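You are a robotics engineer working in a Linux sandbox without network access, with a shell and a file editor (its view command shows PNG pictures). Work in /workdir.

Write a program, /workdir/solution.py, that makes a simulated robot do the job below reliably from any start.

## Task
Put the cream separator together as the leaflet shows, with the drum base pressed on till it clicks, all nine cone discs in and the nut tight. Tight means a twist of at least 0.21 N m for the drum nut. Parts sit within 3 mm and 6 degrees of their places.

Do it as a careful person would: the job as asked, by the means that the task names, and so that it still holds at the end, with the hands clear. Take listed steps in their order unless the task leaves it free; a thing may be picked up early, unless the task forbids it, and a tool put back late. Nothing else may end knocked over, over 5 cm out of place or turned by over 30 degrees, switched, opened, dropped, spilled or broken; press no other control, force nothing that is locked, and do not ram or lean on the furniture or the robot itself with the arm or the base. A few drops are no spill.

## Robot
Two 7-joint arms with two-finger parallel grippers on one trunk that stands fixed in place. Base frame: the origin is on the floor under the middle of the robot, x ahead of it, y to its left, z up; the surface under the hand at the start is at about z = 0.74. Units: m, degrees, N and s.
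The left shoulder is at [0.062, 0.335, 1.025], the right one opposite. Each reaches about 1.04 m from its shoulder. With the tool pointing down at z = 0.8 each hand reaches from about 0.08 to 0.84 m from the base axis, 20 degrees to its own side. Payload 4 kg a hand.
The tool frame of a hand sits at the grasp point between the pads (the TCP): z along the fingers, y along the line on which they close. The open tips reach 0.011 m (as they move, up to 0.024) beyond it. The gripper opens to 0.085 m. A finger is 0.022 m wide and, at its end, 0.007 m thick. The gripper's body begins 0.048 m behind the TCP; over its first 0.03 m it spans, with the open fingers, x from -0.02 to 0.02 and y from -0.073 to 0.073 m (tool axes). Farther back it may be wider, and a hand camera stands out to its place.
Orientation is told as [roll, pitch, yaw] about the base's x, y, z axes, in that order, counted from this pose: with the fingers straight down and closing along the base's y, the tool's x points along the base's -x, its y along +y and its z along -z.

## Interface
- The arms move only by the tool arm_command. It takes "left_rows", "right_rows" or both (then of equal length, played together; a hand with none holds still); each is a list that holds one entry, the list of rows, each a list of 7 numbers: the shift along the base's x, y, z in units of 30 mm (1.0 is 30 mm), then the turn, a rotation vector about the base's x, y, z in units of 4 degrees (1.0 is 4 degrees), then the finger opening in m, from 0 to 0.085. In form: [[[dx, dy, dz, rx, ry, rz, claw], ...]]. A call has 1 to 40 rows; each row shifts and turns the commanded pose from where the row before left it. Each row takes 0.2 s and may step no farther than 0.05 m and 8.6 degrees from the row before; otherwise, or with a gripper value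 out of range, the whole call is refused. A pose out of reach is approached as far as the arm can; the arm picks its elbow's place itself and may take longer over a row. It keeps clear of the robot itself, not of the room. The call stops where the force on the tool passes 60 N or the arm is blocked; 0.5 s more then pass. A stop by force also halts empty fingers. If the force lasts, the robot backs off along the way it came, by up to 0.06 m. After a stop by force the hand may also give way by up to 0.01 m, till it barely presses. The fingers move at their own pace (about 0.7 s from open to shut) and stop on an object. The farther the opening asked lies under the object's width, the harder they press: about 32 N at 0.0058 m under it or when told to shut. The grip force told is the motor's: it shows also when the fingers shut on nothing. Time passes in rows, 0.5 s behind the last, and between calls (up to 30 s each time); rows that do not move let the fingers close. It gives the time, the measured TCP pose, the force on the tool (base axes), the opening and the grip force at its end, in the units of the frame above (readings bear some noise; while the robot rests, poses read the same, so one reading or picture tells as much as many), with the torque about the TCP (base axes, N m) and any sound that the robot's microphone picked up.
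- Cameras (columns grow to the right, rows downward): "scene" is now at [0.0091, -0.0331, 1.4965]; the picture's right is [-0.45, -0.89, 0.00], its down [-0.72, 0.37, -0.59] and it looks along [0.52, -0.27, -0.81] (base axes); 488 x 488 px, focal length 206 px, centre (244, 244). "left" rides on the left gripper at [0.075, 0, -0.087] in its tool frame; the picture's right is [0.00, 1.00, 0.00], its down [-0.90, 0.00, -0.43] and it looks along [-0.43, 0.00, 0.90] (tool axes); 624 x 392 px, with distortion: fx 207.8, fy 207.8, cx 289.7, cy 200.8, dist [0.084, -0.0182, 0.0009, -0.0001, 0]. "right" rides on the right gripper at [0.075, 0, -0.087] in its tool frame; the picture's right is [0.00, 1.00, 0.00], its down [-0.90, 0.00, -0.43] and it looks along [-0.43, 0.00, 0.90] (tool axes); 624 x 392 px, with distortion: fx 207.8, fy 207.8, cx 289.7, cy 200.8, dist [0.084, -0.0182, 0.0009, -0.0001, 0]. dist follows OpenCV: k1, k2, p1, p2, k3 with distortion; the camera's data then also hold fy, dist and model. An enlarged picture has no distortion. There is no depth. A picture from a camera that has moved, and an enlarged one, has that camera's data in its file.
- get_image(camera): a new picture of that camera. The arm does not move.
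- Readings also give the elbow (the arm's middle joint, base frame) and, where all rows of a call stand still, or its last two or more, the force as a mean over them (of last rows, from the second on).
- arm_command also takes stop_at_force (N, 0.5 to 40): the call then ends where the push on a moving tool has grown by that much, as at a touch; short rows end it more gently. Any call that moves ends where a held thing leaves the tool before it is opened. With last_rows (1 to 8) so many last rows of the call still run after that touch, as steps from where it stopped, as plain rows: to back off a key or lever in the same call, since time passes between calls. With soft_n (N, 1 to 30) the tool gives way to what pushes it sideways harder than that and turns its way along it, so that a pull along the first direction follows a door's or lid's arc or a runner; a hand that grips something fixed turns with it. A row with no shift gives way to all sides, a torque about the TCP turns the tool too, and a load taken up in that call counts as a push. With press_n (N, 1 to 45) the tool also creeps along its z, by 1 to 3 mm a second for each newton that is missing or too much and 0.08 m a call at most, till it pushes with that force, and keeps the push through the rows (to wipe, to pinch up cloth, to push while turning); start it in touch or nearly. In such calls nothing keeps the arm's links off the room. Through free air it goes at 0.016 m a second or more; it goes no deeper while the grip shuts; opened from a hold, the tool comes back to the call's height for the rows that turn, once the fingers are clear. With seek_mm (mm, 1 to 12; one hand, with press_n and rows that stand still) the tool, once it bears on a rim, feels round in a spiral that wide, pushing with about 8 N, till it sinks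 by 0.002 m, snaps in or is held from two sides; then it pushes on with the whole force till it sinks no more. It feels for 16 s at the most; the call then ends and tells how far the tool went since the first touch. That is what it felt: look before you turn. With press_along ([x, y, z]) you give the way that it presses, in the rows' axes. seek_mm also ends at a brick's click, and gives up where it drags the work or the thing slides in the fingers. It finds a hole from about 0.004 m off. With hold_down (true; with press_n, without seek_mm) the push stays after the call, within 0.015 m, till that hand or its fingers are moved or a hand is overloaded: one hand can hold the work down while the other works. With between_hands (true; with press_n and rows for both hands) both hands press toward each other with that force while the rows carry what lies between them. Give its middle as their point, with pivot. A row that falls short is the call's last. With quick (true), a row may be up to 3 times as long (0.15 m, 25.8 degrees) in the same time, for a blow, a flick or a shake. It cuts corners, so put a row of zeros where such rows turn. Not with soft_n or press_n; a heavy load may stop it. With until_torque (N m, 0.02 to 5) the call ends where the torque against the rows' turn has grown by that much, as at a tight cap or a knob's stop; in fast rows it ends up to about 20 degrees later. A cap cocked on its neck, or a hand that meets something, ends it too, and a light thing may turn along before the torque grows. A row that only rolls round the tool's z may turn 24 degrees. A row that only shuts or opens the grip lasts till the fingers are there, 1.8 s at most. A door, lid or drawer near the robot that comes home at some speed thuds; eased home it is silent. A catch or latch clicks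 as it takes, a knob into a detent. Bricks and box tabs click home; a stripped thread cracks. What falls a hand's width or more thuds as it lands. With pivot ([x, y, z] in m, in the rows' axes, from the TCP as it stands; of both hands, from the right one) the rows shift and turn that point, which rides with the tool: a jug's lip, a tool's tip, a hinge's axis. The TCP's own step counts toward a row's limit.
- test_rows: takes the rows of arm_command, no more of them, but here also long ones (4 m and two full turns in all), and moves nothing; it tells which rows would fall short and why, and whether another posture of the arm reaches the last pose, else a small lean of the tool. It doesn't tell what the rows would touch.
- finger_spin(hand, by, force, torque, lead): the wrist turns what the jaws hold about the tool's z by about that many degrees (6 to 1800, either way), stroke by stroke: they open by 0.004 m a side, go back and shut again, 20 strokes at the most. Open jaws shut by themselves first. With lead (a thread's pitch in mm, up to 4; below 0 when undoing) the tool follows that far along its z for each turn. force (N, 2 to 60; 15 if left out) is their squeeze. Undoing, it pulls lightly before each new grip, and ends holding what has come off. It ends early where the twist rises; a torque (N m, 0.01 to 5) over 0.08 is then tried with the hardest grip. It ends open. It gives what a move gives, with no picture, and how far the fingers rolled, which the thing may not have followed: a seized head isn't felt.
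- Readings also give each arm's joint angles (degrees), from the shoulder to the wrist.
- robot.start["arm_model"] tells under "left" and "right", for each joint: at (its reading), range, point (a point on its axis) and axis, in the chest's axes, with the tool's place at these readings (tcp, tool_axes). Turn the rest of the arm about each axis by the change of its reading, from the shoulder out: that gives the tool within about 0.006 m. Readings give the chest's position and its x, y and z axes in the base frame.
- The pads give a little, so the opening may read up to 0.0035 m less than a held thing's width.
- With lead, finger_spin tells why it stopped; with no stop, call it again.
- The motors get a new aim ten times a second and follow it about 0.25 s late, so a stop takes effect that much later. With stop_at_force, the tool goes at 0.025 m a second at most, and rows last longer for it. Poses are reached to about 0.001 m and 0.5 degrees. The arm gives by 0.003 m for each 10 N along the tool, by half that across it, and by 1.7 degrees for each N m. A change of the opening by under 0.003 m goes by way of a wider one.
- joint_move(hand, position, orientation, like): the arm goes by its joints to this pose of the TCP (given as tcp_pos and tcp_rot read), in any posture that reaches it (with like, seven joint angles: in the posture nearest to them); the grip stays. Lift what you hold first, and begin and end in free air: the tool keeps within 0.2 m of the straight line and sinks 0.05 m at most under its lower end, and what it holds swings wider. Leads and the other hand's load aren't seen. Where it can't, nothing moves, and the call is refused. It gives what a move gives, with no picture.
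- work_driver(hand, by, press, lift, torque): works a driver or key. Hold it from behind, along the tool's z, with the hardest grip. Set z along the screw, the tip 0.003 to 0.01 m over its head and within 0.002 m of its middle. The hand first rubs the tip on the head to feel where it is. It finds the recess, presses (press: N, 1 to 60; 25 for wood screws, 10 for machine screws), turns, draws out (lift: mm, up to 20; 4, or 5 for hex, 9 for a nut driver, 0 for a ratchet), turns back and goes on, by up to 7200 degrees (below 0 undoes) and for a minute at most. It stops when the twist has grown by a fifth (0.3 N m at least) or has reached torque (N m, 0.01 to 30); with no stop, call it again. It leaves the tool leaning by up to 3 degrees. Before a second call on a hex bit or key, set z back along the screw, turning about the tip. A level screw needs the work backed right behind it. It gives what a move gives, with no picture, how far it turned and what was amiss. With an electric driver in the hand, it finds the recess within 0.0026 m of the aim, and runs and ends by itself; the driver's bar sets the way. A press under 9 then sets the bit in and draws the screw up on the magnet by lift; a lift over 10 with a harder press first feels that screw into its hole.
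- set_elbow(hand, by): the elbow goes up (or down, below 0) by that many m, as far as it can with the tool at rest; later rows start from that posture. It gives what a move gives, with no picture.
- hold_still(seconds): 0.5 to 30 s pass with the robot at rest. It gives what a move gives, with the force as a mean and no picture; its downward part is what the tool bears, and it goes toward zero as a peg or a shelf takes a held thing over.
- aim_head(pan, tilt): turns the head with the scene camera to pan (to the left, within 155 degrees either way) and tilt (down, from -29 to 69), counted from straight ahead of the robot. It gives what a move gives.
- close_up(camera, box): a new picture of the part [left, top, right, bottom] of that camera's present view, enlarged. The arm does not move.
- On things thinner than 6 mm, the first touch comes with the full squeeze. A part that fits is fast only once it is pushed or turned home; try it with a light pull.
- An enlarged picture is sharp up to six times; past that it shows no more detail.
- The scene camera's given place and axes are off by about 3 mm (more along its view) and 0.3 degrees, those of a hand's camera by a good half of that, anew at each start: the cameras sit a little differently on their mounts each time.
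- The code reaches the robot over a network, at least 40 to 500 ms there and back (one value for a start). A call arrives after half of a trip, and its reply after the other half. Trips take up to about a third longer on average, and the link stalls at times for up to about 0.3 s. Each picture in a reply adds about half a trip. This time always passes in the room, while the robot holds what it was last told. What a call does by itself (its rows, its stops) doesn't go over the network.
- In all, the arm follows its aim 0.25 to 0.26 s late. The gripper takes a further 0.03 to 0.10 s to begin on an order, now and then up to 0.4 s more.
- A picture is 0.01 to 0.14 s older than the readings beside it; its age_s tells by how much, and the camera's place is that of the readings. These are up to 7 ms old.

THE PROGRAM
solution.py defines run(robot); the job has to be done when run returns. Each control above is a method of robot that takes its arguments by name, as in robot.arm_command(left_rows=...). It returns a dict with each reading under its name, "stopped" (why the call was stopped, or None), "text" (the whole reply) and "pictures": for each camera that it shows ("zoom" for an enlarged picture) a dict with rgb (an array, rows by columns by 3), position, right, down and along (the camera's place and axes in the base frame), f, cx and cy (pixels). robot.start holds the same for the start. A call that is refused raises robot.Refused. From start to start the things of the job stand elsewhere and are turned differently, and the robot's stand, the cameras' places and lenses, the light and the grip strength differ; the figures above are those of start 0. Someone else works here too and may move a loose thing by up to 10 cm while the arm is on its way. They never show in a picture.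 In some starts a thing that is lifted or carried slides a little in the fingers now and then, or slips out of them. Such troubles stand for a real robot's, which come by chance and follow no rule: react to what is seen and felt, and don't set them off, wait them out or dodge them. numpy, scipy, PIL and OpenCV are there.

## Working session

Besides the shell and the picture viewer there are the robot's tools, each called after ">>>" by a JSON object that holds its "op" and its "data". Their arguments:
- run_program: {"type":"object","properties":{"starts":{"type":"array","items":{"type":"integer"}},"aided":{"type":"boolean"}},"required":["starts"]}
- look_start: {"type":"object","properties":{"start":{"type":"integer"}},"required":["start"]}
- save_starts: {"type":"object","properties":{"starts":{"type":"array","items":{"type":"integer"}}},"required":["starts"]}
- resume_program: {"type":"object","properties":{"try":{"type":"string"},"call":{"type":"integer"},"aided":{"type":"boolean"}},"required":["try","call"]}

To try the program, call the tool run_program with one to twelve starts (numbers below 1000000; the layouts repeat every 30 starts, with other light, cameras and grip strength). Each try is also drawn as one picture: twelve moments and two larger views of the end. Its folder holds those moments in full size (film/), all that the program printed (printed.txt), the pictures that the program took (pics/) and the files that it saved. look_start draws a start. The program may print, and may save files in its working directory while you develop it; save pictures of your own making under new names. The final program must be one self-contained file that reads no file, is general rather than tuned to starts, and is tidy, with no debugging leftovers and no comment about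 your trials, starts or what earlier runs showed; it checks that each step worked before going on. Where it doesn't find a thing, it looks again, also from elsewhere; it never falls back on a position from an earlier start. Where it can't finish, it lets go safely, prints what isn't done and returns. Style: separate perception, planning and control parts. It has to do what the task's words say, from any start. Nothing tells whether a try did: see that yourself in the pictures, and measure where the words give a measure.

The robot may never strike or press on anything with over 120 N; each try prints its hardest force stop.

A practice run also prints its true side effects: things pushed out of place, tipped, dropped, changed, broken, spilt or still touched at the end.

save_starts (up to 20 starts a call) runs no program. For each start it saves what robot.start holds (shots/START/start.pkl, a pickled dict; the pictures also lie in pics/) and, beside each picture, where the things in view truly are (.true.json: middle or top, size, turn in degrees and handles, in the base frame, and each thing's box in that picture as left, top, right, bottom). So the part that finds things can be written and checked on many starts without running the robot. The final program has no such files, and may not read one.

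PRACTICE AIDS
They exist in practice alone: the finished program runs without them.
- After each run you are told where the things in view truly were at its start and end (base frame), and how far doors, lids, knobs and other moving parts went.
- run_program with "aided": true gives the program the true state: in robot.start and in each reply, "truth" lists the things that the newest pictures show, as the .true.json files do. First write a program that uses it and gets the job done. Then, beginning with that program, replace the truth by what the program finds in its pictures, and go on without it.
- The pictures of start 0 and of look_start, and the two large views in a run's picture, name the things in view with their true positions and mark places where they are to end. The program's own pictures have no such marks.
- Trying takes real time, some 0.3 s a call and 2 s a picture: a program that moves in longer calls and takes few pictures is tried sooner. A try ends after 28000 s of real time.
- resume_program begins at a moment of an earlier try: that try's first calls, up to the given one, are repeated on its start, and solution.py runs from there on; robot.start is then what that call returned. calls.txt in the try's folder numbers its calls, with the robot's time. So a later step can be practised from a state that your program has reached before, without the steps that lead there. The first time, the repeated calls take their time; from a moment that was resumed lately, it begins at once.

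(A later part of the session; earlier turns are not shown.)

```bash
cd /workdir/runs; for s in 120 123 128 129 130 131 132 134 135 136 137 138; do echo "== $s: $(grep '^## placed \(drum base\|drum hood\|milk\|cream\|float\|bowl\|plug\)' 027_start$s/log.txt | sed 's/## placed //; s/ t0.0 h[-0-9.]*) [a-z]*/)/' | tr '\n' ' ')"; done; sed -n 488,571p 027_start120/log.txt | cut -c1-190
```

```text
== 120: drum base (0.1,0.2,61.0) drum hood (-0.1,0.8,70.0) milk spout (-0.8,-0.1,103.1) cream spout (-1.6,-0.1,128.9) float chamber (-1.6,-0.8,154.9) float (-1.5,-0.9,165.5) bowl (-3.1,-1.0,182.0) plug (-2.7,-0.6,191.3) 
== 123: drum base (-0.0,-0.2,61.1) drum hood (-1.2,-0.3,69.7) milk spout (-0.8,-0.4,102.7) cream spout (-1.0,-0.7,128.8) float chamber (-1.4,0.4,155.0) float (-1.3,0.5,165.0) bowl (-1.3,0.1,181.7) plug (-0.8,0.1,191.1) 
== 128: drum base (0.3,-0.1,60.8) drum hood (-0.1,0.5,69.6) milk spout (0.3,-0.8,102.7) cream spout (0.5,-1.4,128.9) float chamber (0.4,-1.6,154.9) float (0.1,-1.8,165.0) bowl (0.0,-2.2,182.0) plug (-0.2,-2.1,191.2) 
== 129: drum base (-0.1,-0.3,61.5) drum hood (-0.3,-0.2,70.0) milk spout (0.4,0.2,102.8) cream spout (-0.6,0.4,128.8) float chamber (-0.6,0.0,154.7) float (-0.6,0.2,165.2) bowl (-1.1,-0.6,182.0) plug (-2.2,-0.6,191.2) 
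== 130: drum base (0.1,-0.1,61.2) drum hood (-0.5,-0.2,69.7) milk spout (0.2,-0.5,102.7) cream spout (0.7,-0.8,129.0) float chamber (0.0,-2.2,154.8) float (-0.8,-2.6,165.4) bowl (-0.2,-3.0,181.8) plug (1.1,-3.6,191.1) 
== 131: drum base (0.1,0.1,61.0) drum hood (-0.5,-0.2,69.6) milk spout (-0.3,-0.6,102.8) cream spout (-0.5,-1.3,128.8) float chamber (-0.4,-1.9,155.0) float (-1.1,-0.4,165.0) bowl (-0.8,-2.7,181.6) plug (0.3,-2.7,191.2) 
== 132: drum base (0.2,0.0,61.2) drum hood (-0.4,0.2,70.0) milk spout (-0.6,0.8,103.2) cream spout (-0.8,1.0,128.9) float chamber (-1.4,0.9,154.9) float (-1.6,0.9,165.6) bowl (-1.6,1.8,181.9) plug (-2.2,2.1,191.1) 
== 134: drum base (0.0,0.1,61.0) drum hood (0.4,0.4,69.7) milk spout (0.1,-0.3,102.8) cream spout (-0.7,-0.5,129.0) float chamber (-1.8,0.7,154.9) float (-0.7,1.2,165.2) bowl (-3.1,0.3,181.8) plug (-3.5,0.4,191.1) 
== 135: drum base (-0.0,0.1,61.2) drum hood (0.4,0.2,70.0) milk spout (-0.5,-0.6,102.9) cream spout (-0.8,-1.4,128.9) float chamber (-0.7,-1.4,155.1) float (-1.1,-1.6,165.3) bowl (-0.8,-1.3,181.9) plug (-0.4,-1.5,191.5) 
== 136: drum base (0.5,0.3,60.9) drum hood (0.7,-0.3,69.9) milk spout (-0.6,-0.6,102.8) cream spout (-1.5,0.4,128.9) float chamber (-2.3,0.5,155.2) float (-2.9,0.0,165.3) bowl (-2.0,-0.1,182.1) plug (-2.4,0.2,191.3) 
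== 137: drum base (0.1,-0.2,60.9) drum hood (-0.3,0.1,69.7) milk spout (-0.5,0.0,102.9) cream spout (-0.6,-0.1,128.7) float chamber (-0.7,0.3,155.1) float (-1.0,0.2,165.4) bowl (-1.1,1.2,181.7) plug (-0.8,1.7,190.6) 
== 138: drum base (-0.0,-0.1,61.2) drum hood (-0.0,0.4,69.8) milk spout (0.1,-0.0,102.9) cream spout (-0.3,-0.3,129.0) float chamber (-0.2,0.1,155.2) float (-0.8,-0.2,165.1) bowl (-0.0,0.7,181.7) plug (-0.7,0.8,191.0) 
340 914s avel>travel>go_round>command  r [ 460.4 -387.3  922.2] [ 0  0 60] F [-0.4 -0.5  1.2] w85.1 q [  22  106  -10   54 -101]  
   fit make_out [339, 341] bowl (585.1,-493.7,747.9 t0.1 h0.0) step [ 0.   0.1 -0.2 -0.  -0.   0. ] m0.98 s0.92
   fit make_out [339, 341] bowl (585.1,-493.7,747.9 t0.1 h0.0) step [ 0.  0. -0. -0. -0. -0.] m0.98 s0.92
   fit make_out [339, 341] bowl (585.1,-493.7,747.9 t0.1 h0.0) step [ 0.1  0.1 -0.1 -0.  -0.1  0. ] m0.98 s0.92
   fit make_out [339, 341] bowl (585.1,-493.7,747.9 t0.1 h0.0) step [ 0. -0. -0. -0. -0. -0.] m0.98 s0.92
   fit make_out [339, 341] bowl (583.8,-493.7,748.1 t5.3 h-154.9) step [  0.5  -7.9 -10.1  -6.4   8.2  -1. ] m0.53 s0.94
   fit make_out [339, 341] bowl (585.1,-493.7,747.9 t0.1 h-155.0) step [ 1.3  0.  -0.3  0.   5.2 -0. ] m0.98 s0.92
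   fit make_out [339, 341] bowl (587.5,-499.9,818.5 t176.8 h-179.9) step [ 2.4 -2.  -0.5  2.3  2.3  0. ] m0.37 s0.80
   fit make_out [339, 341] bowl (588.1,-500.9,818.0 t174.8 h-179.9) step [ 0.5 -1.  -0.5  2.1  0.6 -0.1] m0.40 s0.78
   fit make_out [339, 341] bowl (589.8,-522.1,777.4 t44.6 h126.1) step [-2.4 -2.2  0.5 -0.4  1.3 -2.2] m0.26 s0.90
   fit make_out [339, 341] bowl (584.1,-489.3,828.5 t166.7 h-77.5) step [-1.  -2.4 -7.5 -1.4 -1.8 -0.7] m0.35 s0.77
   fit make_out [339, 341] bowl (584.1,-489.4,828.2 t166.7 h-77.5) step [ 0.  -0.1 -0.2 -0.   0.   0. ] m0.36 s0.77
   fit make_out [339, 341] bowl (585.2,-493.7,747.8 t1.1 h0.4) step [  1.3  -7.9 -10.4  -0.6 -14.1   0.5] m0.86 s0.93
   fit make_out [339, 341] bowl (585.1,-493.7,747.9 t0.1 h0.4) step [-0.   0.   0.   0.6 -1.   0. ] m0.98 s0.92
   fit make_out [339, 341] bowl (566.5,-487.4,838.3 t168.0 h128.2) step [ 1.2  1.3  2.3  1.6  3.1 -0.7] m0.29 s0.80
   fit make_out [339, 341] bowl (598.5,-486.9,813.6 t175.6 h-180.0) step [-0.6 -3.  -5.4  3.4  2.7 -0. ] m0.29 s0.80
   fit make_out [339, 341] bowl (576.7,-519.0,847.4 t151.5 h-119.4) step [ 2.6 -1.8  0.4 -0.7  1.8  1.2] m0.31 s0.75
   fit make_out [339, 341] bowl (576.8,-519.1,847.4 t151.4 h-119.4) step [ 0.  -0.1 -0.   0.2 -0.   0.1] m0.32 s0.75
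   fit make_out [339, 341] bowl (591.1,-500.0,753.1 t6.6 h103.4) step [ 0.   8.8 -5.1  9.2 -0.4  1. ] m0.36 s0.92
   fit make_out [339, 341] bowl (585.2,-493.7,747.9 t0.1 h103.6) step [-6.   6.2 -5.2  5.3  3.7  0. ] m0.99 s0.92
   fit make_out [339, 341] bowl (613.9,-494.9,847.8 t149.1 h0.3) step [ 1.1  0.9  0.9 -0.6  0.8  0.6] m0.29 s0.80
   fit make_out [339, 341] bowl (589.5,-520.2,775.1 t47.9 h85.3) step [ 2.8 -1.4 -1.9 -2.9 -0.5  1.4] m0.27 s1.00
   fit make_out [339, 341] bowl (604.8,-516.5,774.9 t44.1 h105.5) step [-1.1 -0.5 -2.   0.8  0.7 -0.8] m0.29 s0.97
   fit make_out [339, 341] bowl (606.6,-506.4,846.9 t153.9 h-28.8) step [ 0.1  4.4 -0.1 -3.9 -2.4  2.4] m0.30 s0.75
   fit make_out [339, 341] bowl (583.3,-477.9,813.3 t174.3 h-179.9) step [ 0.3  1.9 -5.7 -1.6 -5.5  0. ] m0.31 s0.81
   fit make_out [339, 341] bowl (583.3,-477.8,813.2 t174.1 h-179.9) step [ 0.   0.1 -0.1 -0.1 -0.2 -0. ] m0.31 s0.81
   fit make_out [339, 341] bowl (577.0,-499.4,758.4 t4.4 h51.8) step [ 9.6  9.7  0.2  7.8 -7.3  0.5] m0.29 s0.93
342 924s avel>travel>go_round>command  r [ 513.8 -471.7  893.8] [ 0  0 74] F [ 0.1  0.1 -0.4] w70.3 q [ 19  94 -11  56 -79]  
   fit measure [343] bowl (584.7,-493.5,748.0 t0.0 h103.6) step [-0.5  0.3 -0.1  0.   0.1  0. ] m0.97 s0.94
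344 926s tch>take>grasp>glide>command  r [ 513.1 -472.1  877.6] [ 0  0 74] F [ 0.5 -0.7 -1.3] w15.3 q [ 18  96 -12  53 -78]  
345 929s etch>take>grasp>feel>command  r [ 513.8 -473.   822.1] [ 0  0 74] F [ 0.5  0.4 -0.2] w15.3 q [ 17  99 -15  46 -76] {'stop_at_force': 5.0} 
346 930s ke>grasp>set_fingers>command  r [ 514.8 -472.7  822.6] [-1  0 73] F [ 1.1 -1.2  1.7] w2.9 q [ 17  99 -15  44 -76]  
347 937s avel>travel>go_round>command  r [ 417.9 -267.  1027.1] [-1  0 80] F [-0.1  0.4 -1.2] w2.9 q [  12  101   -2   70 -108]  
   fit measure_load [348] bowl (486.9,-277.0,945.0 t2.1 h112.2) step [-2.8  2.9 -7.5 -0.5  2.1  2.2] m0.83 s0.76
   fit measure_load [348] bowl (487.1,-277.0,944.8 t2.0 h112.0) step [-2.6  2.9 -7.7 -0.5  1.9  2.1] m0.83 s0.76
   fit follow_stack [348] float chamber (489.4,-279.9,894.9 t0.0 h-175.0) step [-0.2 -0.4 -0.   0.  -0.   0. ] m0.97 s0.07
349 939s t>insert>stage>glide>command  r [ 417.3 -286.9 1032.5] [-3  0 92] F [-0.4  0.3 -1.2] w2.9 q [ 12 103  -2  69 -92]  
350 940s nt>insert>lower>feel>command  r [ 416.1 -286.5 1014.9] [-3  0 92] F [-0.6  0.2 -1.4] w2.9 q [ 12 105  -2  65 -92] {'stop_at_force': 4.0} 
351 941s >insert>lower>settle>command  r [ 417.4 -286.7 1016.4] [-2 -1 92] F [ 0.5 -0.4 -2. ] w2.9 q [ 12 105  -2  66 -91]  
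352 943s nt>insert>lower>feel>command  r [ 418.4 -286.4 1001.9] [-3 -1 92] F [-1.  -0.8 -0.5] w2.9 q [ 12 106  -3  63 -91] {'stop_at_force': 4.0} stopped in row 9 (right hand): TOUCH; 
   fit measure_load [353] bowl (491.2,-278.8,922.2 t0.4 h125.3) step [ 0.5  0.6 -0.2 -0.1 -0.3  0.4] m0.86 s0.77
354 945s e>let_go>set_fingers>command  r [ 418.4 -286.4 1001.8] [-3 -1 92] F [-0.1 -1.1 -0.3] w12.1 q [ 12 106  -3  63 -91]  
355 946s t>release>rise>glide>command  r [ 419.1 -286.4 1039.1] [-3 -1 92] F [-0.5 -0.7  0.1] w12.1 q [ 12 101  -2  70 -92]  
356 948s on_stack>set_fingers>command  r [ 419.  -286.4 1038.9] [-3 -1 92] F [-0.6  0.8 -0.8] w84.9 q [ 12 101  -2  70 -92]  
   fit locate_on_stack [357] bowl (491.0,-279.1,922.0 t0.1 h-175.0) step [ 1.4  0.3  0.1 -0.1 -0.   0. ] m0.96 s0.90
## placed bowl (-3.1,-1.0,182.0 t0.0 h0.0) right
== checkpoint 357 plug
358 956s avel>travel>go_round>command  r [ 486.6 -596.5  844.5] [ 2 19 90] F [-0.2 -0.2  0.5] w70.6 q [ 23 100   7  38 -72]  
   fit measure [359] plug (488.0,-670.2,758.0 t94.1 h-102.5) step [ 1.9  2.9 -1.7  0.1 -0.9 -0.5] m0.89 s0.88
360 959s tch>take>grasp>glide>command  r [ 488.6 -593.3  828.8] [ 1 19 89] F [0.5 0.6 0.9] w43.2 q [ 23 102   6  36 -73]  
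361 962s etch>take>grasp>feel>command  r [ 489.5 -594.6  777.8] [ 1 19 89] F [-0.3 -0.6 -0.2] w43.2 q [ 22 103   5  29 -74] {'stop_at_force': 5.0} 
362 963s ch>take>grasp>settle>command  r [ 489.7 -593.5  777.8] [ 1 19 89] F [-0.5 -0.2 -0.3] w43.2 q [ 23 103   5  29 -74]  
363 965s etch>take>grasp>feel>command  r [ 489.7 -593.4  772.8] [ 1 19 89] F [-0.3  0.4  0.8] w43.2 q [ 22 103   5  28 -74] {'stop_at_force': 2.5} stopped in row 6 (right hand): TOUCH; 
364 966s ke>grasp>set_fingers>command  r [ 489.9 -592.9  773.8] [ 1 20 89] F [ 0.4 -0.7  2.8] w33.9 q [ 23 104   5  27 -74]  
365 976s avel>travel>go_round>command  r [ 487.8 -380.4 1090.9] [ -1 -74  80] F [ 0.2 -0.6 -0.2] w33.9 q [-20  88 -50  96 -51]  
366 977s avel>travel>go_round>command  r [ 487.1 -298.8 1091.2] [ -1 -74  80] F [ 0.3  1.3 -0.2] w33.9 q [-22  99 -55  88 -49]  
   fit measure_load [367] plug (490.1,-276.9,1015.7 t0.5 h80.0) step [-0.6  2.7  0.8  1.   0.   0.1] m0.89 s0.80
   fit follow_stack [367] bowl (491.3,-278.6,922.2 t0.0 h-175.0) step [ 0.3  0.5  0.2  0.  -0.  -0. ] m0.93 s0.49
368 978s p>insert>stage>glide>command  r [ 487.8 -299.5 1090.3] [ -1 -74  80] F [-0.1  0.  -0.6] w33.9 q [-22  99 -55  88 -49]  
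369 982s up>insert>lower>feel>command  r [ 488.3 -299.5 1027.7] [  0 -74  80] F [0.3 0.2 0.4] w33.9 q [-21 102 -54  82 -41] {'stop_at_force': 4.0} 
370 984s up>insert>lower>feel>command  r [ 488.3 -299.8 1008.3] [ -1 -74  80] F [-0.4 -0.1  1.2] w33.9 q [-21 103 -53  80 -40] {'stop_at_force': 4.0} stopped in row 11 (right hand): TOUCH; 
   fit measure_load [371] plug (491.1,-278.5,932.6 t0.0 h80.0) step [0. 0. 0. 0. 0. 0.] m0.00 s0.00
   fit measure_load [371] plug (491.1,-278.5,932.6 t0.0 h80.0) step [0. 0. 0. 0. 0. 0.] m0.00 s0.00
372 985s e>let_go>set_fingers>command  r [ 488.5 -299.9 1008.2] [ -1 -74  80] F [ 0.6  0.7 -0.5] w42.7 q [-21 103 -53  80 -40]  
373 988s t>release>rise>glide>command  r [ 488.6 -299.8 1108.3] [ -1 -74  80] F [ 0.1  0.7 -0.2] w42.7 q [-22  98 -55  89 -52]  
374 996s avel>travel>go_round>command  r [ 490.6 -278.5 1097.1] [  0   0 170] F [ 0.4 -0.1 -0.2] w69.7 q [-31  76  10  87 -26]  
   fit measure [375] plug (490.7,-279.8,931.4 t0.2 h79.0) step [-0.4 -1.3 -1.2 -0.   0.2 -1. ] m0.95 s0.51
376 997s tch>take>grasp>glide>command  r [ 491.4 -279.2 1081.2] [  0   0 169] F [ 1.5  1.1 -0.3] w28.0 q [-31  79  10  84 -27]  
377 1000s etch>take>grasp>feel>command  r [ 491.1 -280.  1026.2] [  0   0 169] F [ 0.1  0.1 -0.8] w28.0 q [-30  87  11  75 -28] {'stop_at_force': 5.0} 
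378 1001s ke>grasp>set_fingers>command  r [ 491.2 -280.  1026.6] [  0   0 169] F [ 0.5 -0.4  0.3] w10.2 q [-30  87  11  75 -28]  
379 1006s avel>travel>go_round>command  r [ 490.7 -279.  1110.1] [ 0  0 95] F [-0.1  0.   0.2] w10.2 q [-17  75   5  89 -96]  
   fit measure_load [380] plug (490.7,-279.8,1014.6 t1.1 h5.4) step [-0.4 -1.  -0.3 -0.9 -0.6 -0. ] m0.90 s0.44
   fit follow_stack [380] bowl (490.9,-279.9,922.0 t0.0 h-175.0) step [-0.4 -1.3 -0.   0.   0.   0. ] m0.97 s0.90
381 1007s t>insert>stage>glide>command  r [ 491.9 -281.1 1109.3] [ 1 -1 95] F [ 0.5  0.1 -0.7] w10.2 q [-16  74   4  89 -95]  
382 1010s nt>insert>lower>feel>command  r [ 492.6 -280.3 1047.7] [ 1 -1 95] F [ 0.  -0.8  0.7] w10.2 q [-16  84   4  78 -96] {'stop_at_force': 4.0} 
383 1013s nt>insert>lower>feel>command  r [ 492.  -280.7 1026.5] [ 1 -1 95] F [ 0.2  0.7 -0.6] w10.2 q [-16  87   5  75 -96] {'stop_at_force': 4.0} stopped in row 11 (right hand): TOUCH; 
   fit measure_load [384] plug (490.2,-279.9,930.9 t0.7 h5.6) step [-0.6  0.5 -0.1  0.9  0.3  0.5] m0.92 s0.42
385 1014s e>let_go>set_fingers>command  r [ 492.  -280.6 1026.5] [ 1 -1 95] F [-0.7 -0.8  0.3] w43.0 q [-16  87   5  75 -96]  
386 1016s t>release>rise>glide>command  r [ 492.2 -280.8 1057.3] [ 1 -1 95] F [ 0.  -0.1  0.7] w43.0 q [-15  82   4  80 -95]  
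387 1017s on_stack>set_fingers>command  r [ 492.3 -280.8 1057.2] [ 1 -1 95] F [0.1 0.  0.9] w84.6 q [-15  82   4  80 -95]  
   fit locate_on_stack [388] plug (490.6,-280.3,931.3 t0.1 h-175.0) step [-0.3 -0.4 -0.7  0.1 -0.  -0. ] m0.95 s0.54
## placed plug (-2.7,-0.6,191.3 t0.0 h-0.0) right
389 1025s park>travel>go_round>command  r [ 371.  -659.5 1150.2] [   0    0 -130] F [ 0.3 -0.2 -0.7] w84.6 q [-22  63   8  97  90]  
!! The separator is put together.
```

```bash
cd /workdir/runs; ls 027_start120 | grep -v '^view\|^state' ; ls 027_start120/film | head -30; cat 027_start120/printed.txt | tail -5; grep -rl "true" 027_start120 --include=*.json --include=*.txt | head
```

```text
calls.txt
film
film.png
fits.pkl
log.txt
pics
printed.txt
solution.py
00_0s.png
01_34s.png
02_98s.png
03_136s.png
04_174s.png
05_226s.png
06_301s.png
07_380s.png
08_474s.png
09_631s.png
10_827s.png
11_1025s.png
Setback: the bowl is not where it was.
The separator is put together.
```

```bash
cd /workdir/dev; cat src/50_control.py
```

```text
# ======================================================================================================
# Control
# ======================================================================================================


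class Setback(Exception):
    """A step did not work; it may be tried again. `lost_at` is where the part went missing, if it did."""

    def __init__(self, message, lost_at=None):
        super().__init__(message)
        self.lost_at = lost_at


TROUBLES = (Setback, ValueError, cv2.error)  # a picture or a fit that makes no sense is a setback too


class Link:
    """The robot and its newest readings."""

    def __init__(self, robot):
        self.robot, self.readings = robot, robot.start
        self.sounds = []

    def call(self, control, **arguments):
        try:
            reply = getattr(self.robot, control)(**arguments)
        except self.robot.Refused as refusal:
            raise Setback(f'{control} was refused: {refusal}') from refusal
        if 'left_tcp_pos' in reply:
            self.readings = reply
        self.sounds += [line for line in reply['text'].splitlines() if line.startswith('heard')]
        return reply

    def wide_picture(self, camera):
        pictures = self.robot.start['pictures']
        return pictures[camera] if camera in pictures else self.call('get_image', camera=camera)['pictures'][camera]

    def close_up(self, camera, box):
        return self.call('close_up', camera=camera, box=[int(edge) for edge in box])['pictures']['zoom']


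class Arm:
    """One arm with its gripper and camera. `load` is what it holds, placed in the hand's frame."""

    ROWS_A_CALL = 40
    HIGH_PLACE = (420, 0, 130)  # for the hand, from the shoulder
    HIGH_POSTURE = (15, 0, 69, 0, 96, 0)  # of the joints there, but for the first

    def __init__(self, link, side):
        self.link, self.side = link, side
        self.sign = 1 if side == 'left' else -1
        start = link.robot.start
        shoulder = start['chest position'] + np.array(start['arm_model'][side]['point'][1]) @ start['chest axes']
        self.reach = Reach(1000 * shoulder)
        self.lens = link.wide_picture(side)
        self.camera = Camera(self.lens)
        self.mount = self.pose.inverse @ told_pose(self.lens)
        self.aim = self.pose  # the pose that the hand scatters about
        self.opening = WIDE_OPEN
        self.load, self.load_width = None, 0.0
        self.swung = False  # whether the hand is turned on its side for a handover

    def reading(self, name):
        return np.array(self.link.readings[f'{self.side}_{name}'], float)

    @property
    def pose(self):
        return Pose(1000 * self.reading('tcp_pos'), turned(*self.reading('tcp_rot')))

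    @property
    def width(self):
        return 1000 * float(self.reading('gripper_width'))

    @property
    def load_pose(self):
        return self.pose @ self.load.pose

    @property
    def points(self):
        return hand_points(max(self.width, self.opening), self.load)

    @property
    def body(self):
        return hand_body(self.pose, self.width) + ([Thing(self.load.shape, self.load_pose)] if self.load else [])

    @property
    def direction(self):
        """In which the wrist lies from the shoulder."""
        return bearing(self.reach.joints(self.pose)[1])

    @property
    def wound_up(self):
        """Whether the first joint has turned the wrong way round, so that it is near its stop."""
        return abs(self.reading('joint angles')[0] + self.sign * self.direction) > 90

    def turn_to(self, goal):
        """By how much the hand has to yaw to come to the goal."""
        return self.reach.winding(goal) - self.reach.winding(self.pose, -self.sign * self.reading('joint angles')[6])

    def command(self, steps, **options):
        rows = [[*map(float, step / (30, 30, 30, 4, 4, 4)), float(self.opening) / 1000] for step in steps]
        reply = self.link.call('arm_command', **{f'{self.side}_rows': [rows]}, **options)
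        self.check_load(reply)
        return reply['stopped']

    def play(self, poses, **options):
        """Takes the hand through the poses, one a row. Returns why it stopped early, if it did."""
        for first in range(0, len(poses), self.ROWS_A_CALL):
            way = [self.aim, *poses[first:first + self.ROWS_A_CALL]]
            try:
                stopped = self.command([before.step_to(after) for before, after in zip(way, way[1:])], **options)
            finally:
                miss = way[-1].step_to(self.pose)
                self.aim = way[-1].stepped(0.35 * miss) if np.linalg.norm(miss) < 2.8 else self.pose
            if stopped or np.linalg.norm(miss[:3]) > 12 or np.linalg.norm(miss[3:]) > 4:
                self.aim = self.pose
                return stopped or 'out of reach'
        return None

    def press(self, force, drag=(0, 0, 0)):
        """Presses straight down with this force, and drags the hand along meanwhile."""
        try:
            self.command([np.r_[drag, 0, 0, 0] / 8] * 8, press_n=force, press_along=[0, 0, -1])
        finally:
            self.aim = self.pose

    def check_load(self, reply):
        if self.load and ('left the tool' in (reply['stopped'] or '') or self.width < self.load_width - 3):
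            lost, self.load = Thing(self.load.shape, self.load_pose), None
            raise Setback(f'the {lost.shape.name} left the fingers', lost.middle)

    @staticmethod
    def leg(start, end, turn=0.0, stride=42.0):
        """Row poses for a straight move that starts and ends softly, with a rest behind it."""
        swing = abs(turn) + np.linalg.norm(start.step_to(Pose(R=turned(yaw=-turn) @ end.R))[3:])
        count = int(1.5 * max(np.linalg.norm(end.p - start.p) / stride, swing / 8.2)) + 1
        shares = np.arange(1, count + 1) / count
        return [*sweep(start, end, turn, shares ** 2 * (3 - 2 * shares)), end]

    def go(self, poses):
        """A move through free air."""
        stopped = self.play(poses)
        if stopped:
            self.reach.shunned += poses[-1].spun(ALL_ROUND[::6])
            raise Setback(f'the {self.side} arm did not get there: {stopped}')

    def glide(self, goal, stride=25.0):
        self.go(self.leg(self.aim, goal, stride=stride))

    def raise_elbow(self):
        """Keeps the elbow high over everything."""
        sag = (self.reach.shoulder + self.reach.joints(self.pose)[0] - 1000 * self.reading('elbow'))[2]
        if sag > 15 and not (self.load or self.wound_up):
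            self.link.call('set_elbow', hand=self.side, by=float(sag / 1000))
            self.aim = self.pose

    def unwind(self, obstacles):
        """Turns a wound-up shoulder back, with the hand high over everything."""
        side = self.direction + 20 * self.sign * np.sign(self.reading('joint angles')[0])
        high = yawed(side + 180, self.reach.shoulder + turned(yaw=side) @ self.HIGH_PLACE)
        self.go_round(high, obstacles)
        reply = self.link.call('joint_move', hand=self.side, position=(high.p / 1000).tolist(),
                               orientation=[0.0, 0.0, float(high.heading)],
                               like=[float(-self.sign * side), *self.HIGH_POSTURE])
        self.aim = self.pose
        self.check_load(reply)

    def go_round(self, goal, obstacles):
        """Goes up, across and down to the goal. Where the arm cannot go on, it comes back across."""
        legs = plan_route(self.reach, self.aim, goal, self.turn_to(goal), self.points, obstacles, bool(self.load))
        if legs is None:
            self.reach.shunned += goal.spun(ALL_ROUND[::6])
            raise Setback(f'the {self.side} arm has no clear way')
        strides = [20.0] + [42.0] * (len(legs) - 2) + [25.0]
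        ways = [self.leg(*leg, stride) if leg[2] or np.linalg.norm(leg[0].step_to(leg[1])) > 0.1 else []
                for leg, stride in zip(legs, strides)]
        poses = list(chain(*ways)) or [goal]
        try:
            self.go(poses)
        except Setback as setback:
            reached = np.argmin([np.linalg.norm(self.pose.step_to(pose)) for pose in poses])
            back = poses[len(ways[0]):reached][::-1]
            if back and setback.lost_at is None:
                self.play(self.leg(self.aim, back[0]) + back)
            raise

    def travel(self, goal, obstacles):
        """Goes to the goal, in the posture that the plans count on."""
        self.raise_elbow()
        for _ in range(2):
            if self.wound_up:
                self.unwind(obstacles)
            self.go_round(goal, obstacles)
            self.raise_elbow()
            if not self.wound_up:
                return

    def swing_to(self, goal, obstacles):
        """Goes to the goal's place upright, and turns on its side there."""
        self.travel(goal.aligned(UP), obstacles)
        self.swung = True
        self.glide(goal)

    def swing_back(self):
        if self.swung:
            if not self.load:
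                self.play(self.leg(self.aim, self.aim.raised(WITHDRAWN), stride=15.0))
            self.glide(self.aim.aligned(UP))
            self.swung = False

    def settle(self, goal, within=0.5):
        """Creeps to the goal in short moves, which are the most exact."""
        for _ in range(3):
            miss = self.pose.step_to(goal)
            if np.linalg.norm(miss[:2]) < within and abs(miss[2]) < 1.5 and np.linalg.norm(miss[3:]) < 0.8:
                return
            if self.play(self.leg(self.aim, goal, stride=6.0)):
                return

    def feel(self, goal, force, stride=4.0):
        """Moves straight to the goal, unless the hand meets something. Returns whether it did."""
        step = self.pose.step_to(goal)
        count = int(max(np.linalg.norm(step[:3]) / stride, np.linalg.norm(step[3:]) / 2)) + 1
        return bool(self.play(sweep(self.aim, goal, 0, np.arange(1, count + 1) / count), stop_at_force=force))

    def set_fingers(self, opening):
        self.opening = float(np.clip(opening, 0, WIDE_OPEN))
        self.command([np.zeros(6)])

    def let_go(self, opening):
        self.load = None
        self.set_fingers(opening)

    def spin(self, angle, torque, pitch):
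        """Screws what stands between the fingers. Returns whether the twist rose.

        The fingers end open, unless they hold what has come off.
        """
        self.load = None
        lead = pitch if angle > 0 else -pitch
        reply = self.link.call('finger_spin', hand=self.side, by=angle, torque=torque, lead=lead)
        self.aim, self.opening = self.pose, self.width
        return 'rose to the torque' in (reply['stopped'] or '')

    def view(self, box):
        view = View(self.link.close_up(self.side, box), self.camera)
        view.hiders = [Thing(fingers(round(self.width)), self.pose)]
        return view

    def look(self, points):
        """An enlarged picture that holds these points."""
        local = (self.pose @ self.mount).inverse @ points
        lens = self.lens
        matrix = np.array([[lens['f'], 0, lens['cx']], [0, lens['fy'], lens['cy']], [0, 0, 1]])
        local[:, 2] = np.maximum(local[:, 2], 0.5 * np.linalg.norm(local[:, :2], axis=1))
        pixels = cv2.projectPoints(local, np.zeros(3), np.zeros(3), matrix, np.array(lens['dist'], float))[0][:, 0]
        size = np.array(lens['rgb'].shape[1::-1])
        middle, half = (pixels.min(0) + pixels.max(0)) / 2, np.ptp(pixels, axis=0) / 2 + 3
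        half = size * np.clip((half / size).max(), 1 / 12, 0.45)
        middle = np.clip(middle, half, size - half)
        return self.view([*(middle - half), *(middle + half)])
```

```bash
cd /workdir/dev; sed -n 330,574p src/40_planning.py; cat ed.py; cat drops.py; cat mix.py
```

```text
def free_way_in(part, grip, bench):
    """The room that the open hand has on its way down to this grip."""
    hand = part.pose @ grip.hand @ hand_points(grip.opening)
    points = np.concatenate([hand + height * UP for height in (0, 6, 12, 20, 30)])
    if (clearance(points, [part], 3) < 0.4 or clearance(points + 2 * UP, bench.ground, 3) < 0
            or clearance(part.pose @ grip.hand @ fingers(round(grip.width)).skin(4.0), [part], 3) < -1.6):
        return 0.0
    return min(clearance(points, bench.standing(part), 12), headroom(hand, part.middle, bench))


def ranked(reach, part, candidates, bench, hand_now):
    """The grips that this arm can reach over the ground, as (cost, grip), the easiest first."""
    candidates = list(filter(None, (over_ground(grip, part, bench) for grip in candidates)))
    if not candidates:
        return []
    hands = part.pose @ batch([grip.hand for grip in candidates])
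    costs = ([grip.cost for grip in candidates] + reach.strain(hands) + reach.strain(hands.shifted(HOVER * UP))
             + angle_between(hands.R[..., 1], hand_now.R[:, 1]) / 180)
    return [(costs[index], candidates[index]) for index in np.argsort(costs) if np.isfinite(costs[index])]


def can_carry(reach, start, end, points, bench):
    """Whether a clear way between these poses of the hand stays within the arm's reach."""
    legs = plan_route(reach, start, end, reach.winding(end) - reach.winding(start), points, bench.obstacles(), True)
    return bool(legs) and np.isinf(reach.strain(batch([pose for leg in legs for pose in way_along(*leg)]))).sum() < 2


def plan_grip(reach, part, goal, bench, hand_now, most_cost=np.inf):
    """The best grip with which this arm can take the part and bring it to the goal: (cost, grip) or None."""
    bench, best = bench.without(part), None
    for cost, grip in ranked(reach, part, grips(part), bench, hand_now):
        if cost >= most_cost:
            break
        hand, load = part.pose @ grip.hand, Thing(part.shape, grip.hand.inverse)
        setting = plan_setting(reach, goal, load, grip.width + 8, bench, hand)
        if setting and cost + setting[0] < most_cost and (room := free_way_in(part, grip, bench)) > 1.5:
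            cost += setting[0] + 6 / room - 0.5
            staged = goal.poses[setting[1]].shifted(goal.staging * UP) @ grip.hand
            if cost < most_cost and can_carry(reach, hand, staged, hand_points(grip.width, load), bench):
                most_cost, best = cost, (cost, grip)
    return best


def can_swing(reach, hand, points, bench):
    """Whether the hand can turn about its TCP from upright to this pose."""
    poses = sweep(hand.aligned(UP), hand, 0, np.linspace(0, 1, 13))
    return (all(np.isfinite(reach.strain(pose)) for pose in poses)
            and all(clearance(pose @ points, bench.obstacles(), 21) > 20 for pose in poses[::-2]))


def meeting_poses(giver, taker, giving, taking):
    """Poses of a part in the air at which two arms can reach these hand poses on it, the easiest first."""
    level = Pose().aligned(taking.axis - giving.axis).R.T
    side = np.sign(taker.shoulder[1])
    turns = np.array([turned(yaw=yaw) @ turned(roll=-90 * side) @ turned(yaw=spin) @ level
                      for yaw, spin in product((-25, 0, 25), ALL_ROUND)])
    places = np.array(list(product((380, 470), (-240, -120, 0, 120), (900, 980, 1060, 1140))))
    poses = Pose(np.repeat(places, len(turns), axis=0), np.tile(turns, (len(places), 1, 1)))
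    costs = poses.p[:, 2] / 150
    for reach, hands in ((giver, poses @ giving), (taker, poses @ taking)):
        costs = costs + reach.strain(hands) + reach.strain(hands.raised(WITHDRAWN))
        costs[hands.tilt > 105] = np.inf
    return [poses[index] for index in np.argsort(costs)[:150] if np.isfinite(costs[index])]


def plan_handover(giver, taker, load, width, goal, bench):
    """Where the load is passed on, and the other hand's grip that gets it to the goal: (pose, grip) or None."""
    giving, options = load.pose.inverse, []
    for grip in round_grips(load.shape):
        points = grip.hand @ np.concatenate([hand_points(grip.opening), fingers(round(grip.width)).skin(4.0)])
        ways = [points + back * way for back in (0, 15, 40) for way in (grip.hand.axis, -giving.axis)]
        room = clearance(np.concatenate(ways), hand_body(giving, width) + hand_body(giving, width + 10), 15)
        if room > 4:
            options.append((grip.cost + 20 / room, grip))
    onward = (grip for _, grip in sorted(options, key=lambda option: option[0])
              if plan_setting(taker, goal, Thing(load.shape, grip.hand.inverse), grip.width + 8, bench, Pose()))
    for grip in islice(onward, 6):
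        for pose in meeting_poses(giver, taker, giving, grip.hand):
            if all(can_swing(reach, (pose @ hand).raised(back), hand_points(70, Thing(load.shape, hand.inverse)), bench)
                   for (reach, hand), back in product(((giver, giving), (taker, grip.hand)), (0, WITHDRAWN))):
                return pose, grip
    return None


def plan_rescue(giver, taker, part, goal, bench, hand_now):
    """A grip with which one arm can take a fallen part and pass it to the other: (cost, grip) or None."""
    bench, options = bench.without(part), []
    for cost, grip in ranked(giver, part, rescue_grips(part), bench, hand_now):
        room = free_way_in(part, grip, bench)
        if room > 1.5:
            options.append((cost + 6 / room, grip))
        if len(options) > 20:
            break
    for cost, grip in sorted(options, key=lambda option: option[0])[::4]:
        if plan_handover(giver, taker, Thing(part.shape, grip.hand.inverse), grip.width, goal, bench):
            return cost, grip
    return None


def lowest_release(hand, openings, bench):
    """How far over this pose the hand has to stay to be clear of the stack and the ground, or None."""
    tips = hand @ np.concatenate([fingers(round(opening)).skin(4.0) for opening in openings])
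    skin = np.concatenate([thing.skin() for thing in bench.stack])
    for height in np.arange(0, 60, 1.0):
        if (clearance(tips + height * UP, bench.stack + bench.ground, 3) > 0.5
                and Thing(PALM, hand.shifted(height * UP)).distance(skin).min() > 3):
            return height
    return None


def plan_nudge(reach, part, seat):
    """Where shut fingers touch the high side of a part that hangs over its seat, and their drag; or None."""
    offset = (part.pose.p - seat.p) * (1, 1, 0)
    outward = unit(offset - 30 * part.pose.axis * (1, 1, 0))
    tips = seat.p * (1, 1, 0) + outward * np.clip(offset @ outward + 31, 33, 38) + top_of([part]) * UP
    hands = yawed(bearing(outward) + np.array([-10, 0, 10, 170, 180, 190]), tips + tip_reach(0) * UP)
    costs = reach.strain(hands) + (0.2, 0, 0.2, 0.2, 0, 0.2)
    drag = -outward * np.clip(offset @ outward + 1, 2.5, tips @ outward - seat.p @ outward - 29.5)
    return (hands[np.argmin(costs)], drag) if np.isfinite(costs.min()) else None


def plan_shove(reach, part, bench):
    """Where shut fingers touch a part that no grip can take, and their way on from there; or None."""
    others, skin = bench.standing(part), part.skin(4.0)
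    prop = min(others, key=lambda thing: thing.distance(skin).min())
    away = unit((part.middle - prop.pose.p) * (1, 1, 0))
    for point in skin[np.argsort(-skin @ (UP + away))[:80:4]]:
        drop = np.clip(point[2] - bench.level(point) - 4, 0, 20)
        for hand in (yawed(bearing(away) + yaw, point + 4 * away + tip_reach(0) * UP) for yaw in (0, 180, 20, 160)):
            way = 32 * away - drop * UP
            points = np.concatenate([hand.shifted(share * way) @ hand_points(0) for share in (0, 0.25, 0.5, 1)])
            if reach.strain(hand) < 1.5 and clearance(points, others, 3) > 1:
                return hand, way
    return None


def free_places(part, attitude, bench, near):
    """Poses with this attitude in which the part could lie well clear of the rest, at some places near a point."""
    lying = Pose(-attitude @ part.shape.ball[0] * (part.shape is PLUG), attitude)
    lying.p[2] = -(part.shape.skin() @ attitude[2]).min()
    width = np.hypot(*(lying @ part.shape.skin())[:, :2].T).max() + 6
    outline = cv2.convexHull(np.concatenate([mat.skin(100.0) for mat in bench.mats])[:, :2].astype(np.float32))

    def free(spot):
        cover = spot + np.concatenate([round_points(radius, 10, 24) for radius in (width, width / 2, 0)])
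        return (cv2.pointPolygonTest(outline, tuple(spot[:2]), True) > width and (bench.level(cover) == spot[2]).all()
                and clearance(cover, bench.standing(part), 40) > 20 and clearance(cover, bench.stack[:1], 70) > 50)

    spots = []
    for spot in sorted(bench.spots(near, 480.0, 30.0), key=lambda spot: np.linalg.norm(spot - near)):
        if len(spots) < 6 and all(np.linalg.norm(spot - other) > 65 for other in spots) and free(spot):
            spots.append(spot)
    return [yawed(heading, spot) @ lying for spot in spots
            for heading in (ALL_ROUND[::2] if part.shape in HEADINGS or lying.tilt > 10 else [0])]


def at_rest(part):
    """The attitude in which a part is laid down."""
    if part.shape is PLUG:
        return turned(pitch=92.7) @ turned(yaw=180 * (part.pose.R[2, 0] > 0))
    return np.eye(3)


# Lines of sight in the hand's frame that pass the fingers; the last one passes any load too.
AHEAD, TO_LEFT, TO_RIGHT, BESIDE = unit(np.array([(24, 0, -100), (20, 70, -100), (20, -70, -100), (-8, 75, -100)]))


def plan_view(reach, eye, point, sight, points, bench, hand_now, earlier=()):
    """A pose of the hand, unlike the earlier ones, at which the sight from its camera ends at the point, or None."""
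    options = []
    for lean, yaw in product((-15, 0, 15, 30, 45), ALL_ROUND):
        turn = turned(pitch=lean, yaw=yaw)
        hand = Pose(point - turn @ (eye + sight), turn)
        cost = reach.strain(hand) + abs(lean) / 45 + np.linalg.norm(hand_now.step_to(hand)[3:]) / 180
        for other in earlier:
            cost += 3 * np.exp(-(np.linalg.norm(other.step_to(hand)[3:]) / 70) ** 2)
            cost += 3 * np.exp(-(angle_between(other @ eye - point, hand @ eye - point) / 22) ** 2)
        options.append((cost, hand))
    for cost, hand in sorted(options, key=lambda option: option[0]):
        if np.isfinite(cost) and clearance(hand @ points, bench.obstacles()) > 20:
            return hand
    return None


def sweep(start, end, turn, shares):
    """Poses at these shares of the straight way from start to end, on which the hand yaws by `turn`."""
    step = start.step_to(end.stepped(np.r_[0, 0, 0, -turn * UP]))
    swings = Rotation.from_rotvec(np.outer(shares, step[3:]), degrees=True).as_matrix()
    return list(Pose(start.p + np.outer(shares, step[:3]), yawed(turn * shares).R @ swings @ start.R))


def way_along(start, end, turn):
    """Poses close to each other all along a straight move."""
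    steps = np.linalg.norm(end.p - start.p) / 15, abs(turn) / 8, angle_between(start.axis, end.axis) / 4
    return sweep(start, end, turn, np.linspace(0, 1, int(max(steps)) + 2))


def plan_route(reach, start, end, turn, points, obstacles, keep_low):
    """The clear way up, across and down that suits the arm best, as legs (from, to, yaw), or None.

    Where a leaning hand cannot go so high, it crosses upright. With `keep_low` it rises to a high end only near it.
    The way across may bulge away from the shoulder or toward it.
    """
    def clear(pose):
        return clearance(pose @ points, obstacles, 13) > 12

    def lifted(pose, level):
        return pose.shifted(max(level - pose.p[2], 0) * UP)

    def stops(pose, level, upright):
        if not upright or pose.tilt < 3:
            return [pose, lifted(pose, level)]
        free = next(filter(clear, (pose.shifted(height * UP) for height in range(0, 150, 15))), pose)
        return [pose, free, lifted(free.aligned(UP), level)]

    def routes():
        back = (start.p - end.p) * (1, 1, 0)
        for level in np.arange(start.p[2] + 10, end.p[2] - 30, 10) if keep_low else ():
            feet = (end.shifted(gap * unit(back) + (level - end.p[2]) * UP)
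                    for gap in np.arange(60, min(np.linalg.norm(back) - 20, 200), 15))
            for foot in islice(filter(clear, feet), 0, 3, 2):
                yield [start, lifted(start, level)], [foot, lifted(foot, end.p[2]), end]
        low, high = sorted((start.p[2], end.p[2]))
        for level, upright in product([*np.arange(high, high + 300, 15), *np.arange(high, low, -30)], (False, True)):
            yield stops(start, level, upright), stops(end, level, upright)[::-1]

    def across(one, other, bulge):
        middle, = sweep(one, other, turn, np.array([0.5]))
        middle.p += bulge * unit((middle.p - reach.shoulder) * (1, 1, 0))
        return [(one, middle, turn / 2), (middle, other, turn / 2)] if bulge else [(one, other, turn)]

    best, least_faults = None, np.inf
    for bulge, (first, last) in product((0, 110, -110, -200), routes()):
        legs = [*zip(first, first[1:], [0, 0]), *across(first[-1], last[0], bulge), *zip(last, last[1:], [0, 0])]
        faults = reach.faults(batch([pose for leg in legs for pose in way_along(*leg)[1:]])) + abs(bulge) / 30
        crossing = [leg for leg in legs if np.abs(leg[0].step_to(leg[1])[[0, 1, 3, 4, 5]]).max() > 0.1
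                    or leg in legs[1:-1]]
        if faults < least_faults and all(clear(pose) for leg in crossing for pose in way_along(*leg)):
            best, least_faults = legs, faults
        if least_faults <= abs(bulge) / 30:
            break
    return best


def sub(p,*pairs):
    p='/workdir/dev/'+p; s=open(p).read()
    for a,b in pairs:
        assert s.count(a)>=1,a
        s=s.replace(a,b)
    open(p,'w').write(s)
def cut(p,start,end,new):
    p='/workdir/dev/'+p; s=open(p).read(); a=s.index(start); b=s.index(end,a) if end else len(s)
    open(p,'w').write(s[:a]+new+s[b:])
# forced drops at a random point of the carry; parts that cannot be recovered are skipped
_D = dict(rng=None, tried=set(), p=0.6, upto=1.0)
_travel0 = Arm.travel
def _travel_drop(self, goal, obstacles):
    job = _JOB[0]
    if job is None or not self.load or 'stage' not in _where(): return _travel0(self, goal, obstacles)
    if _D['rng'] is None: _D['rng'] = np.random.default_rng(int(abs(job.bench.stack[0].pose.p[1]) * 1000))
    key = len(ORDER) - len(job.bench.to_mount), len(ORDER)
    first = key not in _D['tried']; _D['tried'].add(key)
    if not first or _D['rng'].random() > _D['p']: return _travel0(self, goal, obstacles)
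    legs = plan_route(self.reach, self.aim, goal, self.turn_to(goal), self.points, obstacles, True)
    strides = [20.0] + [42.0] * (len(legs) - 2) + [25.0]
    poses = [pose for leg, stride in zip(legs, strides) if leg[2] or np.linalg.norm(leg[0].step_to(leg[1])) > 0.1 for pose in self.leg(*leg, stride)]
    k = int(_D['rng'].integers(1, len(poses)))
    if _D.get('zone'):
        d = [np.linalg.norm(((q @ self.load.pose).p - job.bench.stack[0].pose.p)[:2]) for q in poses]
        ks = [i for i in range(1, len(poses) - 1) if 8 < d[i] < 62] or [len(poses) - 3]
        k = int(_D['rng'].choice(ks))
    if k > 36:
        self.play(poses[:k - 20]); poses = poses[k - 20:]; k = 20
    way = [self.aim, *poses[:k + 2]]
    rows = [[*map(float, a.step_to(b) / (30, 30, 30, 4, 4, 4)), float(self.opening if i < k else min(self.width + 5, 85)) / 1000] for i, (a, b) in enumerate(zip(way, way[1:]))]
    _p('!! DROP', self.load.shape.name, 'row', k, 'of', len(poses), _ps(way[k] @ self.load.pose))
    self.opening = min(self.width + 5, 85)
    self.link.call('arm_command', **{f'{self.side}_rows': [rows]})
    self.aim = self.pose
    lost, self.load = Thing(self.load.shape, self.load_pose), None
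    raise Setback(f'the {lost.shape.name} left the fingers', lost.middle)
Arm.travel = _travel_drop
def _skip(job):
    global ORDER
    i = len(job.bench.stack) - 1; shape = ORDER[i]
    ORDER = ORDER[:i] + ORDER[i + 1:]
    extra = [t for t in job.bench.loose if t.shape is shape][job.bench.to_mount.count(shape):]
    job.bench.fixtures += extra; job.bench.loose = [t for t in job.bench.loose if t not in extra]; job.lost_at = None
class _Skipped(Exception): pass
_insert0 = Job.insert
def _insert_nonut(self, goal):
    if self.arm.load.shape is not NUT: return _insert0(self, goal)
    self.stage(goal); self.put_back(); raise _Skipped()
Job.insert = _insert_nonut
def _only(job, shapes):
    global ORDER
    ORDER = tuple(shapes)
    keep = []
    for t in sorted(job.bench.loose, key=lambda t: np.linalg.norm(t.pose.p - job.bench.stack[0].pose.p)):
        (keep if ORDER.count(t.shape) > sum(k.shape is t.shape for k in keep) else job.bench.fixtures).append(t)
    job.bench.loose = keep
def _setup(job): pass
def run(robot):
    try:
        if _STATE: job = _restore(robot, _STATE)
        else:
            job = Job(robot)
            job.persist(job.get_ready)
            _setup(job)
        while job.bench.to_mount and len(job.bench.stack) - 1 < (_UPTO or 99):
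            shape = job.bench.to_mount[0]
            try: job.persist(job.mount, tries=7)
            except _Skipped: _skip(job)
            except Exception as e:
                _p(_tb.format_exc() if not isinstance(e, Setback) else '', '!! GAVE UP', shape.name); _print('GAVE UP', shape.name, repr(e))
                if shape in (DRUM, MILK_SPOUT, CREAM_SPOUT, CHAMBER, BOWL) or _D.get('zone'): raise
                job.give_up(); _skip(job)
        _checkpoint(job, 'end')
        job.park(job.arm)
    except Exception as e:
        _p(_tb.format_exc()); _print('FAILED', repr(e)); _pk.dump(_FITS, open('fits.pkl', 'wb'))
Job.insert = _insert0
def _setup(job):
    p = job.bench.stack[0].pose.p[:2]
    natural = any(np.linalg.norm(p - q) < 4 for q in ((488, -280), (608, -281), (414, -177), (497, -275)))
    _D['p'] = 0.0 if natural else 0.35
```

```bash
cd /workdir/dev; sed -n 1,135p src/10_geometry.py; cat dbg.py
```

```text
"""Puts the cream separator together as its leaflet shows.

Every part is found with the hand cameras by fitting its edges, looked at again just before it is
taken, measured once more in the fingers, set on the stack under force watch and checked in its seat.

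Lengths are in mm and angles in degrees. A hand's frame has its origin at the TCP, y along the line
on which the fingers close and z up along the hand; its camera sits on the -x side.

Sections: geometry, the kit, perception, planning, control, the job.
"""
from collections import Counter
from contextlib import suppress
from copy import copy
from dataclasses import dataclass, replace
from functools import cached_property, lru_cache
from itertools import chain, islice, product

import cv2
import numpy as np
from scipy import ndimage
from scipy.spatial.transform import Rotation

# ======================================================================================================
# Geometry
# ======================================================================================================

UP = np.array([0.0, 0.0, 1.0])
ALL_ROUND = np.arange(0, 360, 15)


def unit(vectors):
    return vectors / (np.linalg.norm(vectors, axis=-1, keepdims=True) + 1e-12)


def wrapped(angle):
    return (angle + 180.0) % 360.0 - 180.0


def angle_between(one, other):
    return np.degrees(np.arccos(np.clip((unit(one) * unit(other)).sum(-1), -1, 1)))


def bearing(vector):
    return np.degrees(np.arctan2(vector[1], vector[0]))


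def turned(roll=0.0, pitch=0.0, yaw=0.0):
    return Rotation.from_euler('xyz', [roll, pitch, yaw], degrees=True).as_matrix()


class Pose:
    """A place `p` and a turn `R`, or a batch of them. `pose @ other` chains poses or carries points."""

    def __init__(self, p=(0, 0, 0), R=None):
        self.p = np.array(p, float)
        self.R = np.eye(3) if R is None else np.array(R, float)

    def __matmul__(self, other):
        if isinstance(other, Pose):
            return Pose(self.p + (self.R @ other.p[..., None])[..., 0], self.R @ other.R)
        return np.asarray(other) @ self.R.T + self.p

    def __getitem__(self, index):
        return Pose(self.p[index], self.R[index])

    @property
    def inverse(self):
        return Pose(-self.p @ self.R, self.R.T)

    @property
    def axis(self):
        return self.R[..., 2]

    @property
    def tilt(self):
        return angle_between(self.axis, UP)

    @property
    def heading(self):
        return bearing(self.R[:, 0])

    def shifted(self, shift):
        return Pose(self.p + shift, self.R)

    def stepped(self, step, pivot=None):
        """The pose after a shift step[:3] and a turn step[3:] about the pivot, both in base axes."""
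        pivot = self.p if pivot is None else pivot
        turn = Rotation.from_rotvec(step[3:], degrees=True).as_matrix()
        return Pose(pivot + step[:3] + turn @ (self.p - pivot), turn @ self.R)

    def step_to(self, other):
        return np.r_[other.p - self.p, Rotation.from_matrix(other.R @ self.R.T).as_rotvec(degrees=True)]

    def aligned(self, axis, pivot=None):
        """The pose after the smallest turn that brings its z along the axis."""
        return self.stepped(np.r_[0, 0, 0, unit(np.cross(self.axis, axis)) * angle_between(self.axis, axis)], pivot)

    def raised(self, height):
        """The pose moved along its own z."""
        return self.shifted(height * self.axis)

    def spun(self, angles):
        """The pose turned about its own z; a batch for several angles."""
        return self @ yawed(angles)

    def upright(self):
        return Pose(self.p, turned(yaw=self.heading))


def batch(poses):
    return Pose([pose.p for pose in poses], [pose.R for pose in poses])


def yawed(angles, place=(0, 0, 0)):
    turns = Rotation.from_rotvec(np.multiply.outer(angles, UP), degrees=True).as_matrix()
    return Pose(np.broadcast_to(place, turns.shape[:-1]), turns)


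def round_points(radius, height, count):
    angle = np.arange(count) * 2 * np.pi / count
    return np.stack([radius * np.cos(angle), radius * np.sin(angle), np.full(count, float(height))], 1)


def line_points(start, end, gap):
    start, end = np.array(start, float), np.array(end, float)
    return np.linspace(start, end, int(np.ceil(np.linalg.norm(end - start) / gap)) + 1)


@dataclass(eq=False)
class Shape:
    """A solid made of an outline (r, z) turned about z and of blocks (low corner, high corner).

    What a camera sees of it: circles (r, z), others from below, the flanks of turned walls ((r, z), (r, z))
    and straight edges (start, end); its colour shows on the circles (r, z) of its faces.
    Blocks and edges may be rounded.
from tools import *
exec(open('/workdir/dev/hooks.py').read().split('def _where')[0].replace("_LOG = open('log.txt', 'w'); ",""))
def lv(run,n,cam=None):
    pic,c=pickle.load(open(f'/workdir/runs/{run}/view{n:04d}.pkl','rb')); return View(pic,cam or _dec(c))
def lc(run,n): return _dec(pickle.load(open(f'/workdir/runs/{run}/view{n:04d}.pkl','rb'))[1])
def lf(run): return pickle.load(open(f'/workdir/runs/{run}/fits.pkl','rb'))
def show(run,sel,out,crop=420,cols=4):
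    ims=[]
    for f in lf(run):
        if f['views'][0] in sel and len(f['views'])==1:
            v=lv(run,f['views'][0]); v.camera=_dec(f['cams'][0]); v.hiders=_dec(f['hiders'][0]); g=_dec(f['guess']); g.pose=_dec(f['pose'])
            im=overlay(v,[g],crop=crop,others=_dec(f['others'])); cv2.putText(im,f"{f['views'][0]} {g.shape.name}",(4,16),0,.5,(0,255,255),1); ims.append(im)
    while len(ims)%cols: ims.append(ims[0]*0)
    cv2.imwrite(out,np.vstack([np.hstack(ims[i:i+cols]) for i in range(0,len(ims),cols)]))
dec=_dec
def ls(run,k=-1):
    f=sorted(glob.glob(f'/workdir/runs/{run}/state*.pkl'))[k] if isinstance(k,int) else f'/workdir/runs/{run}/state{k}.pkl'
    n,tag,st=pickle.load(open(f,'rb')); st=dec(st)
    for a in st['arms'].values(): a['reach'].__dict__.setdefault('shunned',[])
    return st
```

```bash
cd /workdir/dev; mkdir -p ../v/src_027 && cp src/* ../v/src_027/; grep -l "DROP plug" ../runs/*/log.txt | while read f; do echo "== $f"; grep -n '^!!' $f | sed -n '/DROP plug/,$p' | cut -c1-120 | head -8; done; cat build.py
```

```text
== ../runs/021_start10/log.txt
821:!! DROP plug row 28 of 58 (561.1,-478.3,1076.9 t92.0 h-104.9)
823:!! Setback: the plug left the fingers.
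== ../runs/025_start64/log.txt
912:!! DROP plug row 28 of 41 (492.6,-249.5,1023.5 t44.8 h1.5)
914:!! Setback: the plug left the fingers.
1039:!! Setback: the plug is not to be seen.
1158:!! Setback: the plug is not to be seen.
1261:!! Setback: the right arm did not get there: out of reach.
1269:!! Setback: the right arm did not get there: out of reach.
1296:!! Setback: the plug is not to be seen.
1445:!! Setback: the plug is not to be seen.
== ../runs/025_start79/log.txt
1258:!! DROP plug row 31 of 45 (487.1,-323.5,1015.0 t0.0 h179.4)
1260:!! Setback: the plug left the fingers.
import glob,sys,zlib,base64
src=''.join(open(f).read() for f in sorted(glob.glob('/workdir/dev/src/[0-9]*.py'))).rstrip()+'\n'
open('/workdir/dev/sep.py','w').write(src)
if len(sys.argv)>1:
    out=src
    if sys.argv[1]!='final':
        out+='\n\n'+open('/workdir/dev/hooks.py').read()+'_UPTO = None\n'
        for f in sys.argv[2:]:
            if f.endswith('.pkl'): out+='_STATE = %r\n'%base64.b64encode(zlib.compress(open(f,'rb').read()))
            elif f.isdigit(): out+='_UPTO = %s\n'%f
            else: out+='\n\n'+open('/workdir/dev/'+f).read()
    open('/workdir/solution.py','w').write(out)
```

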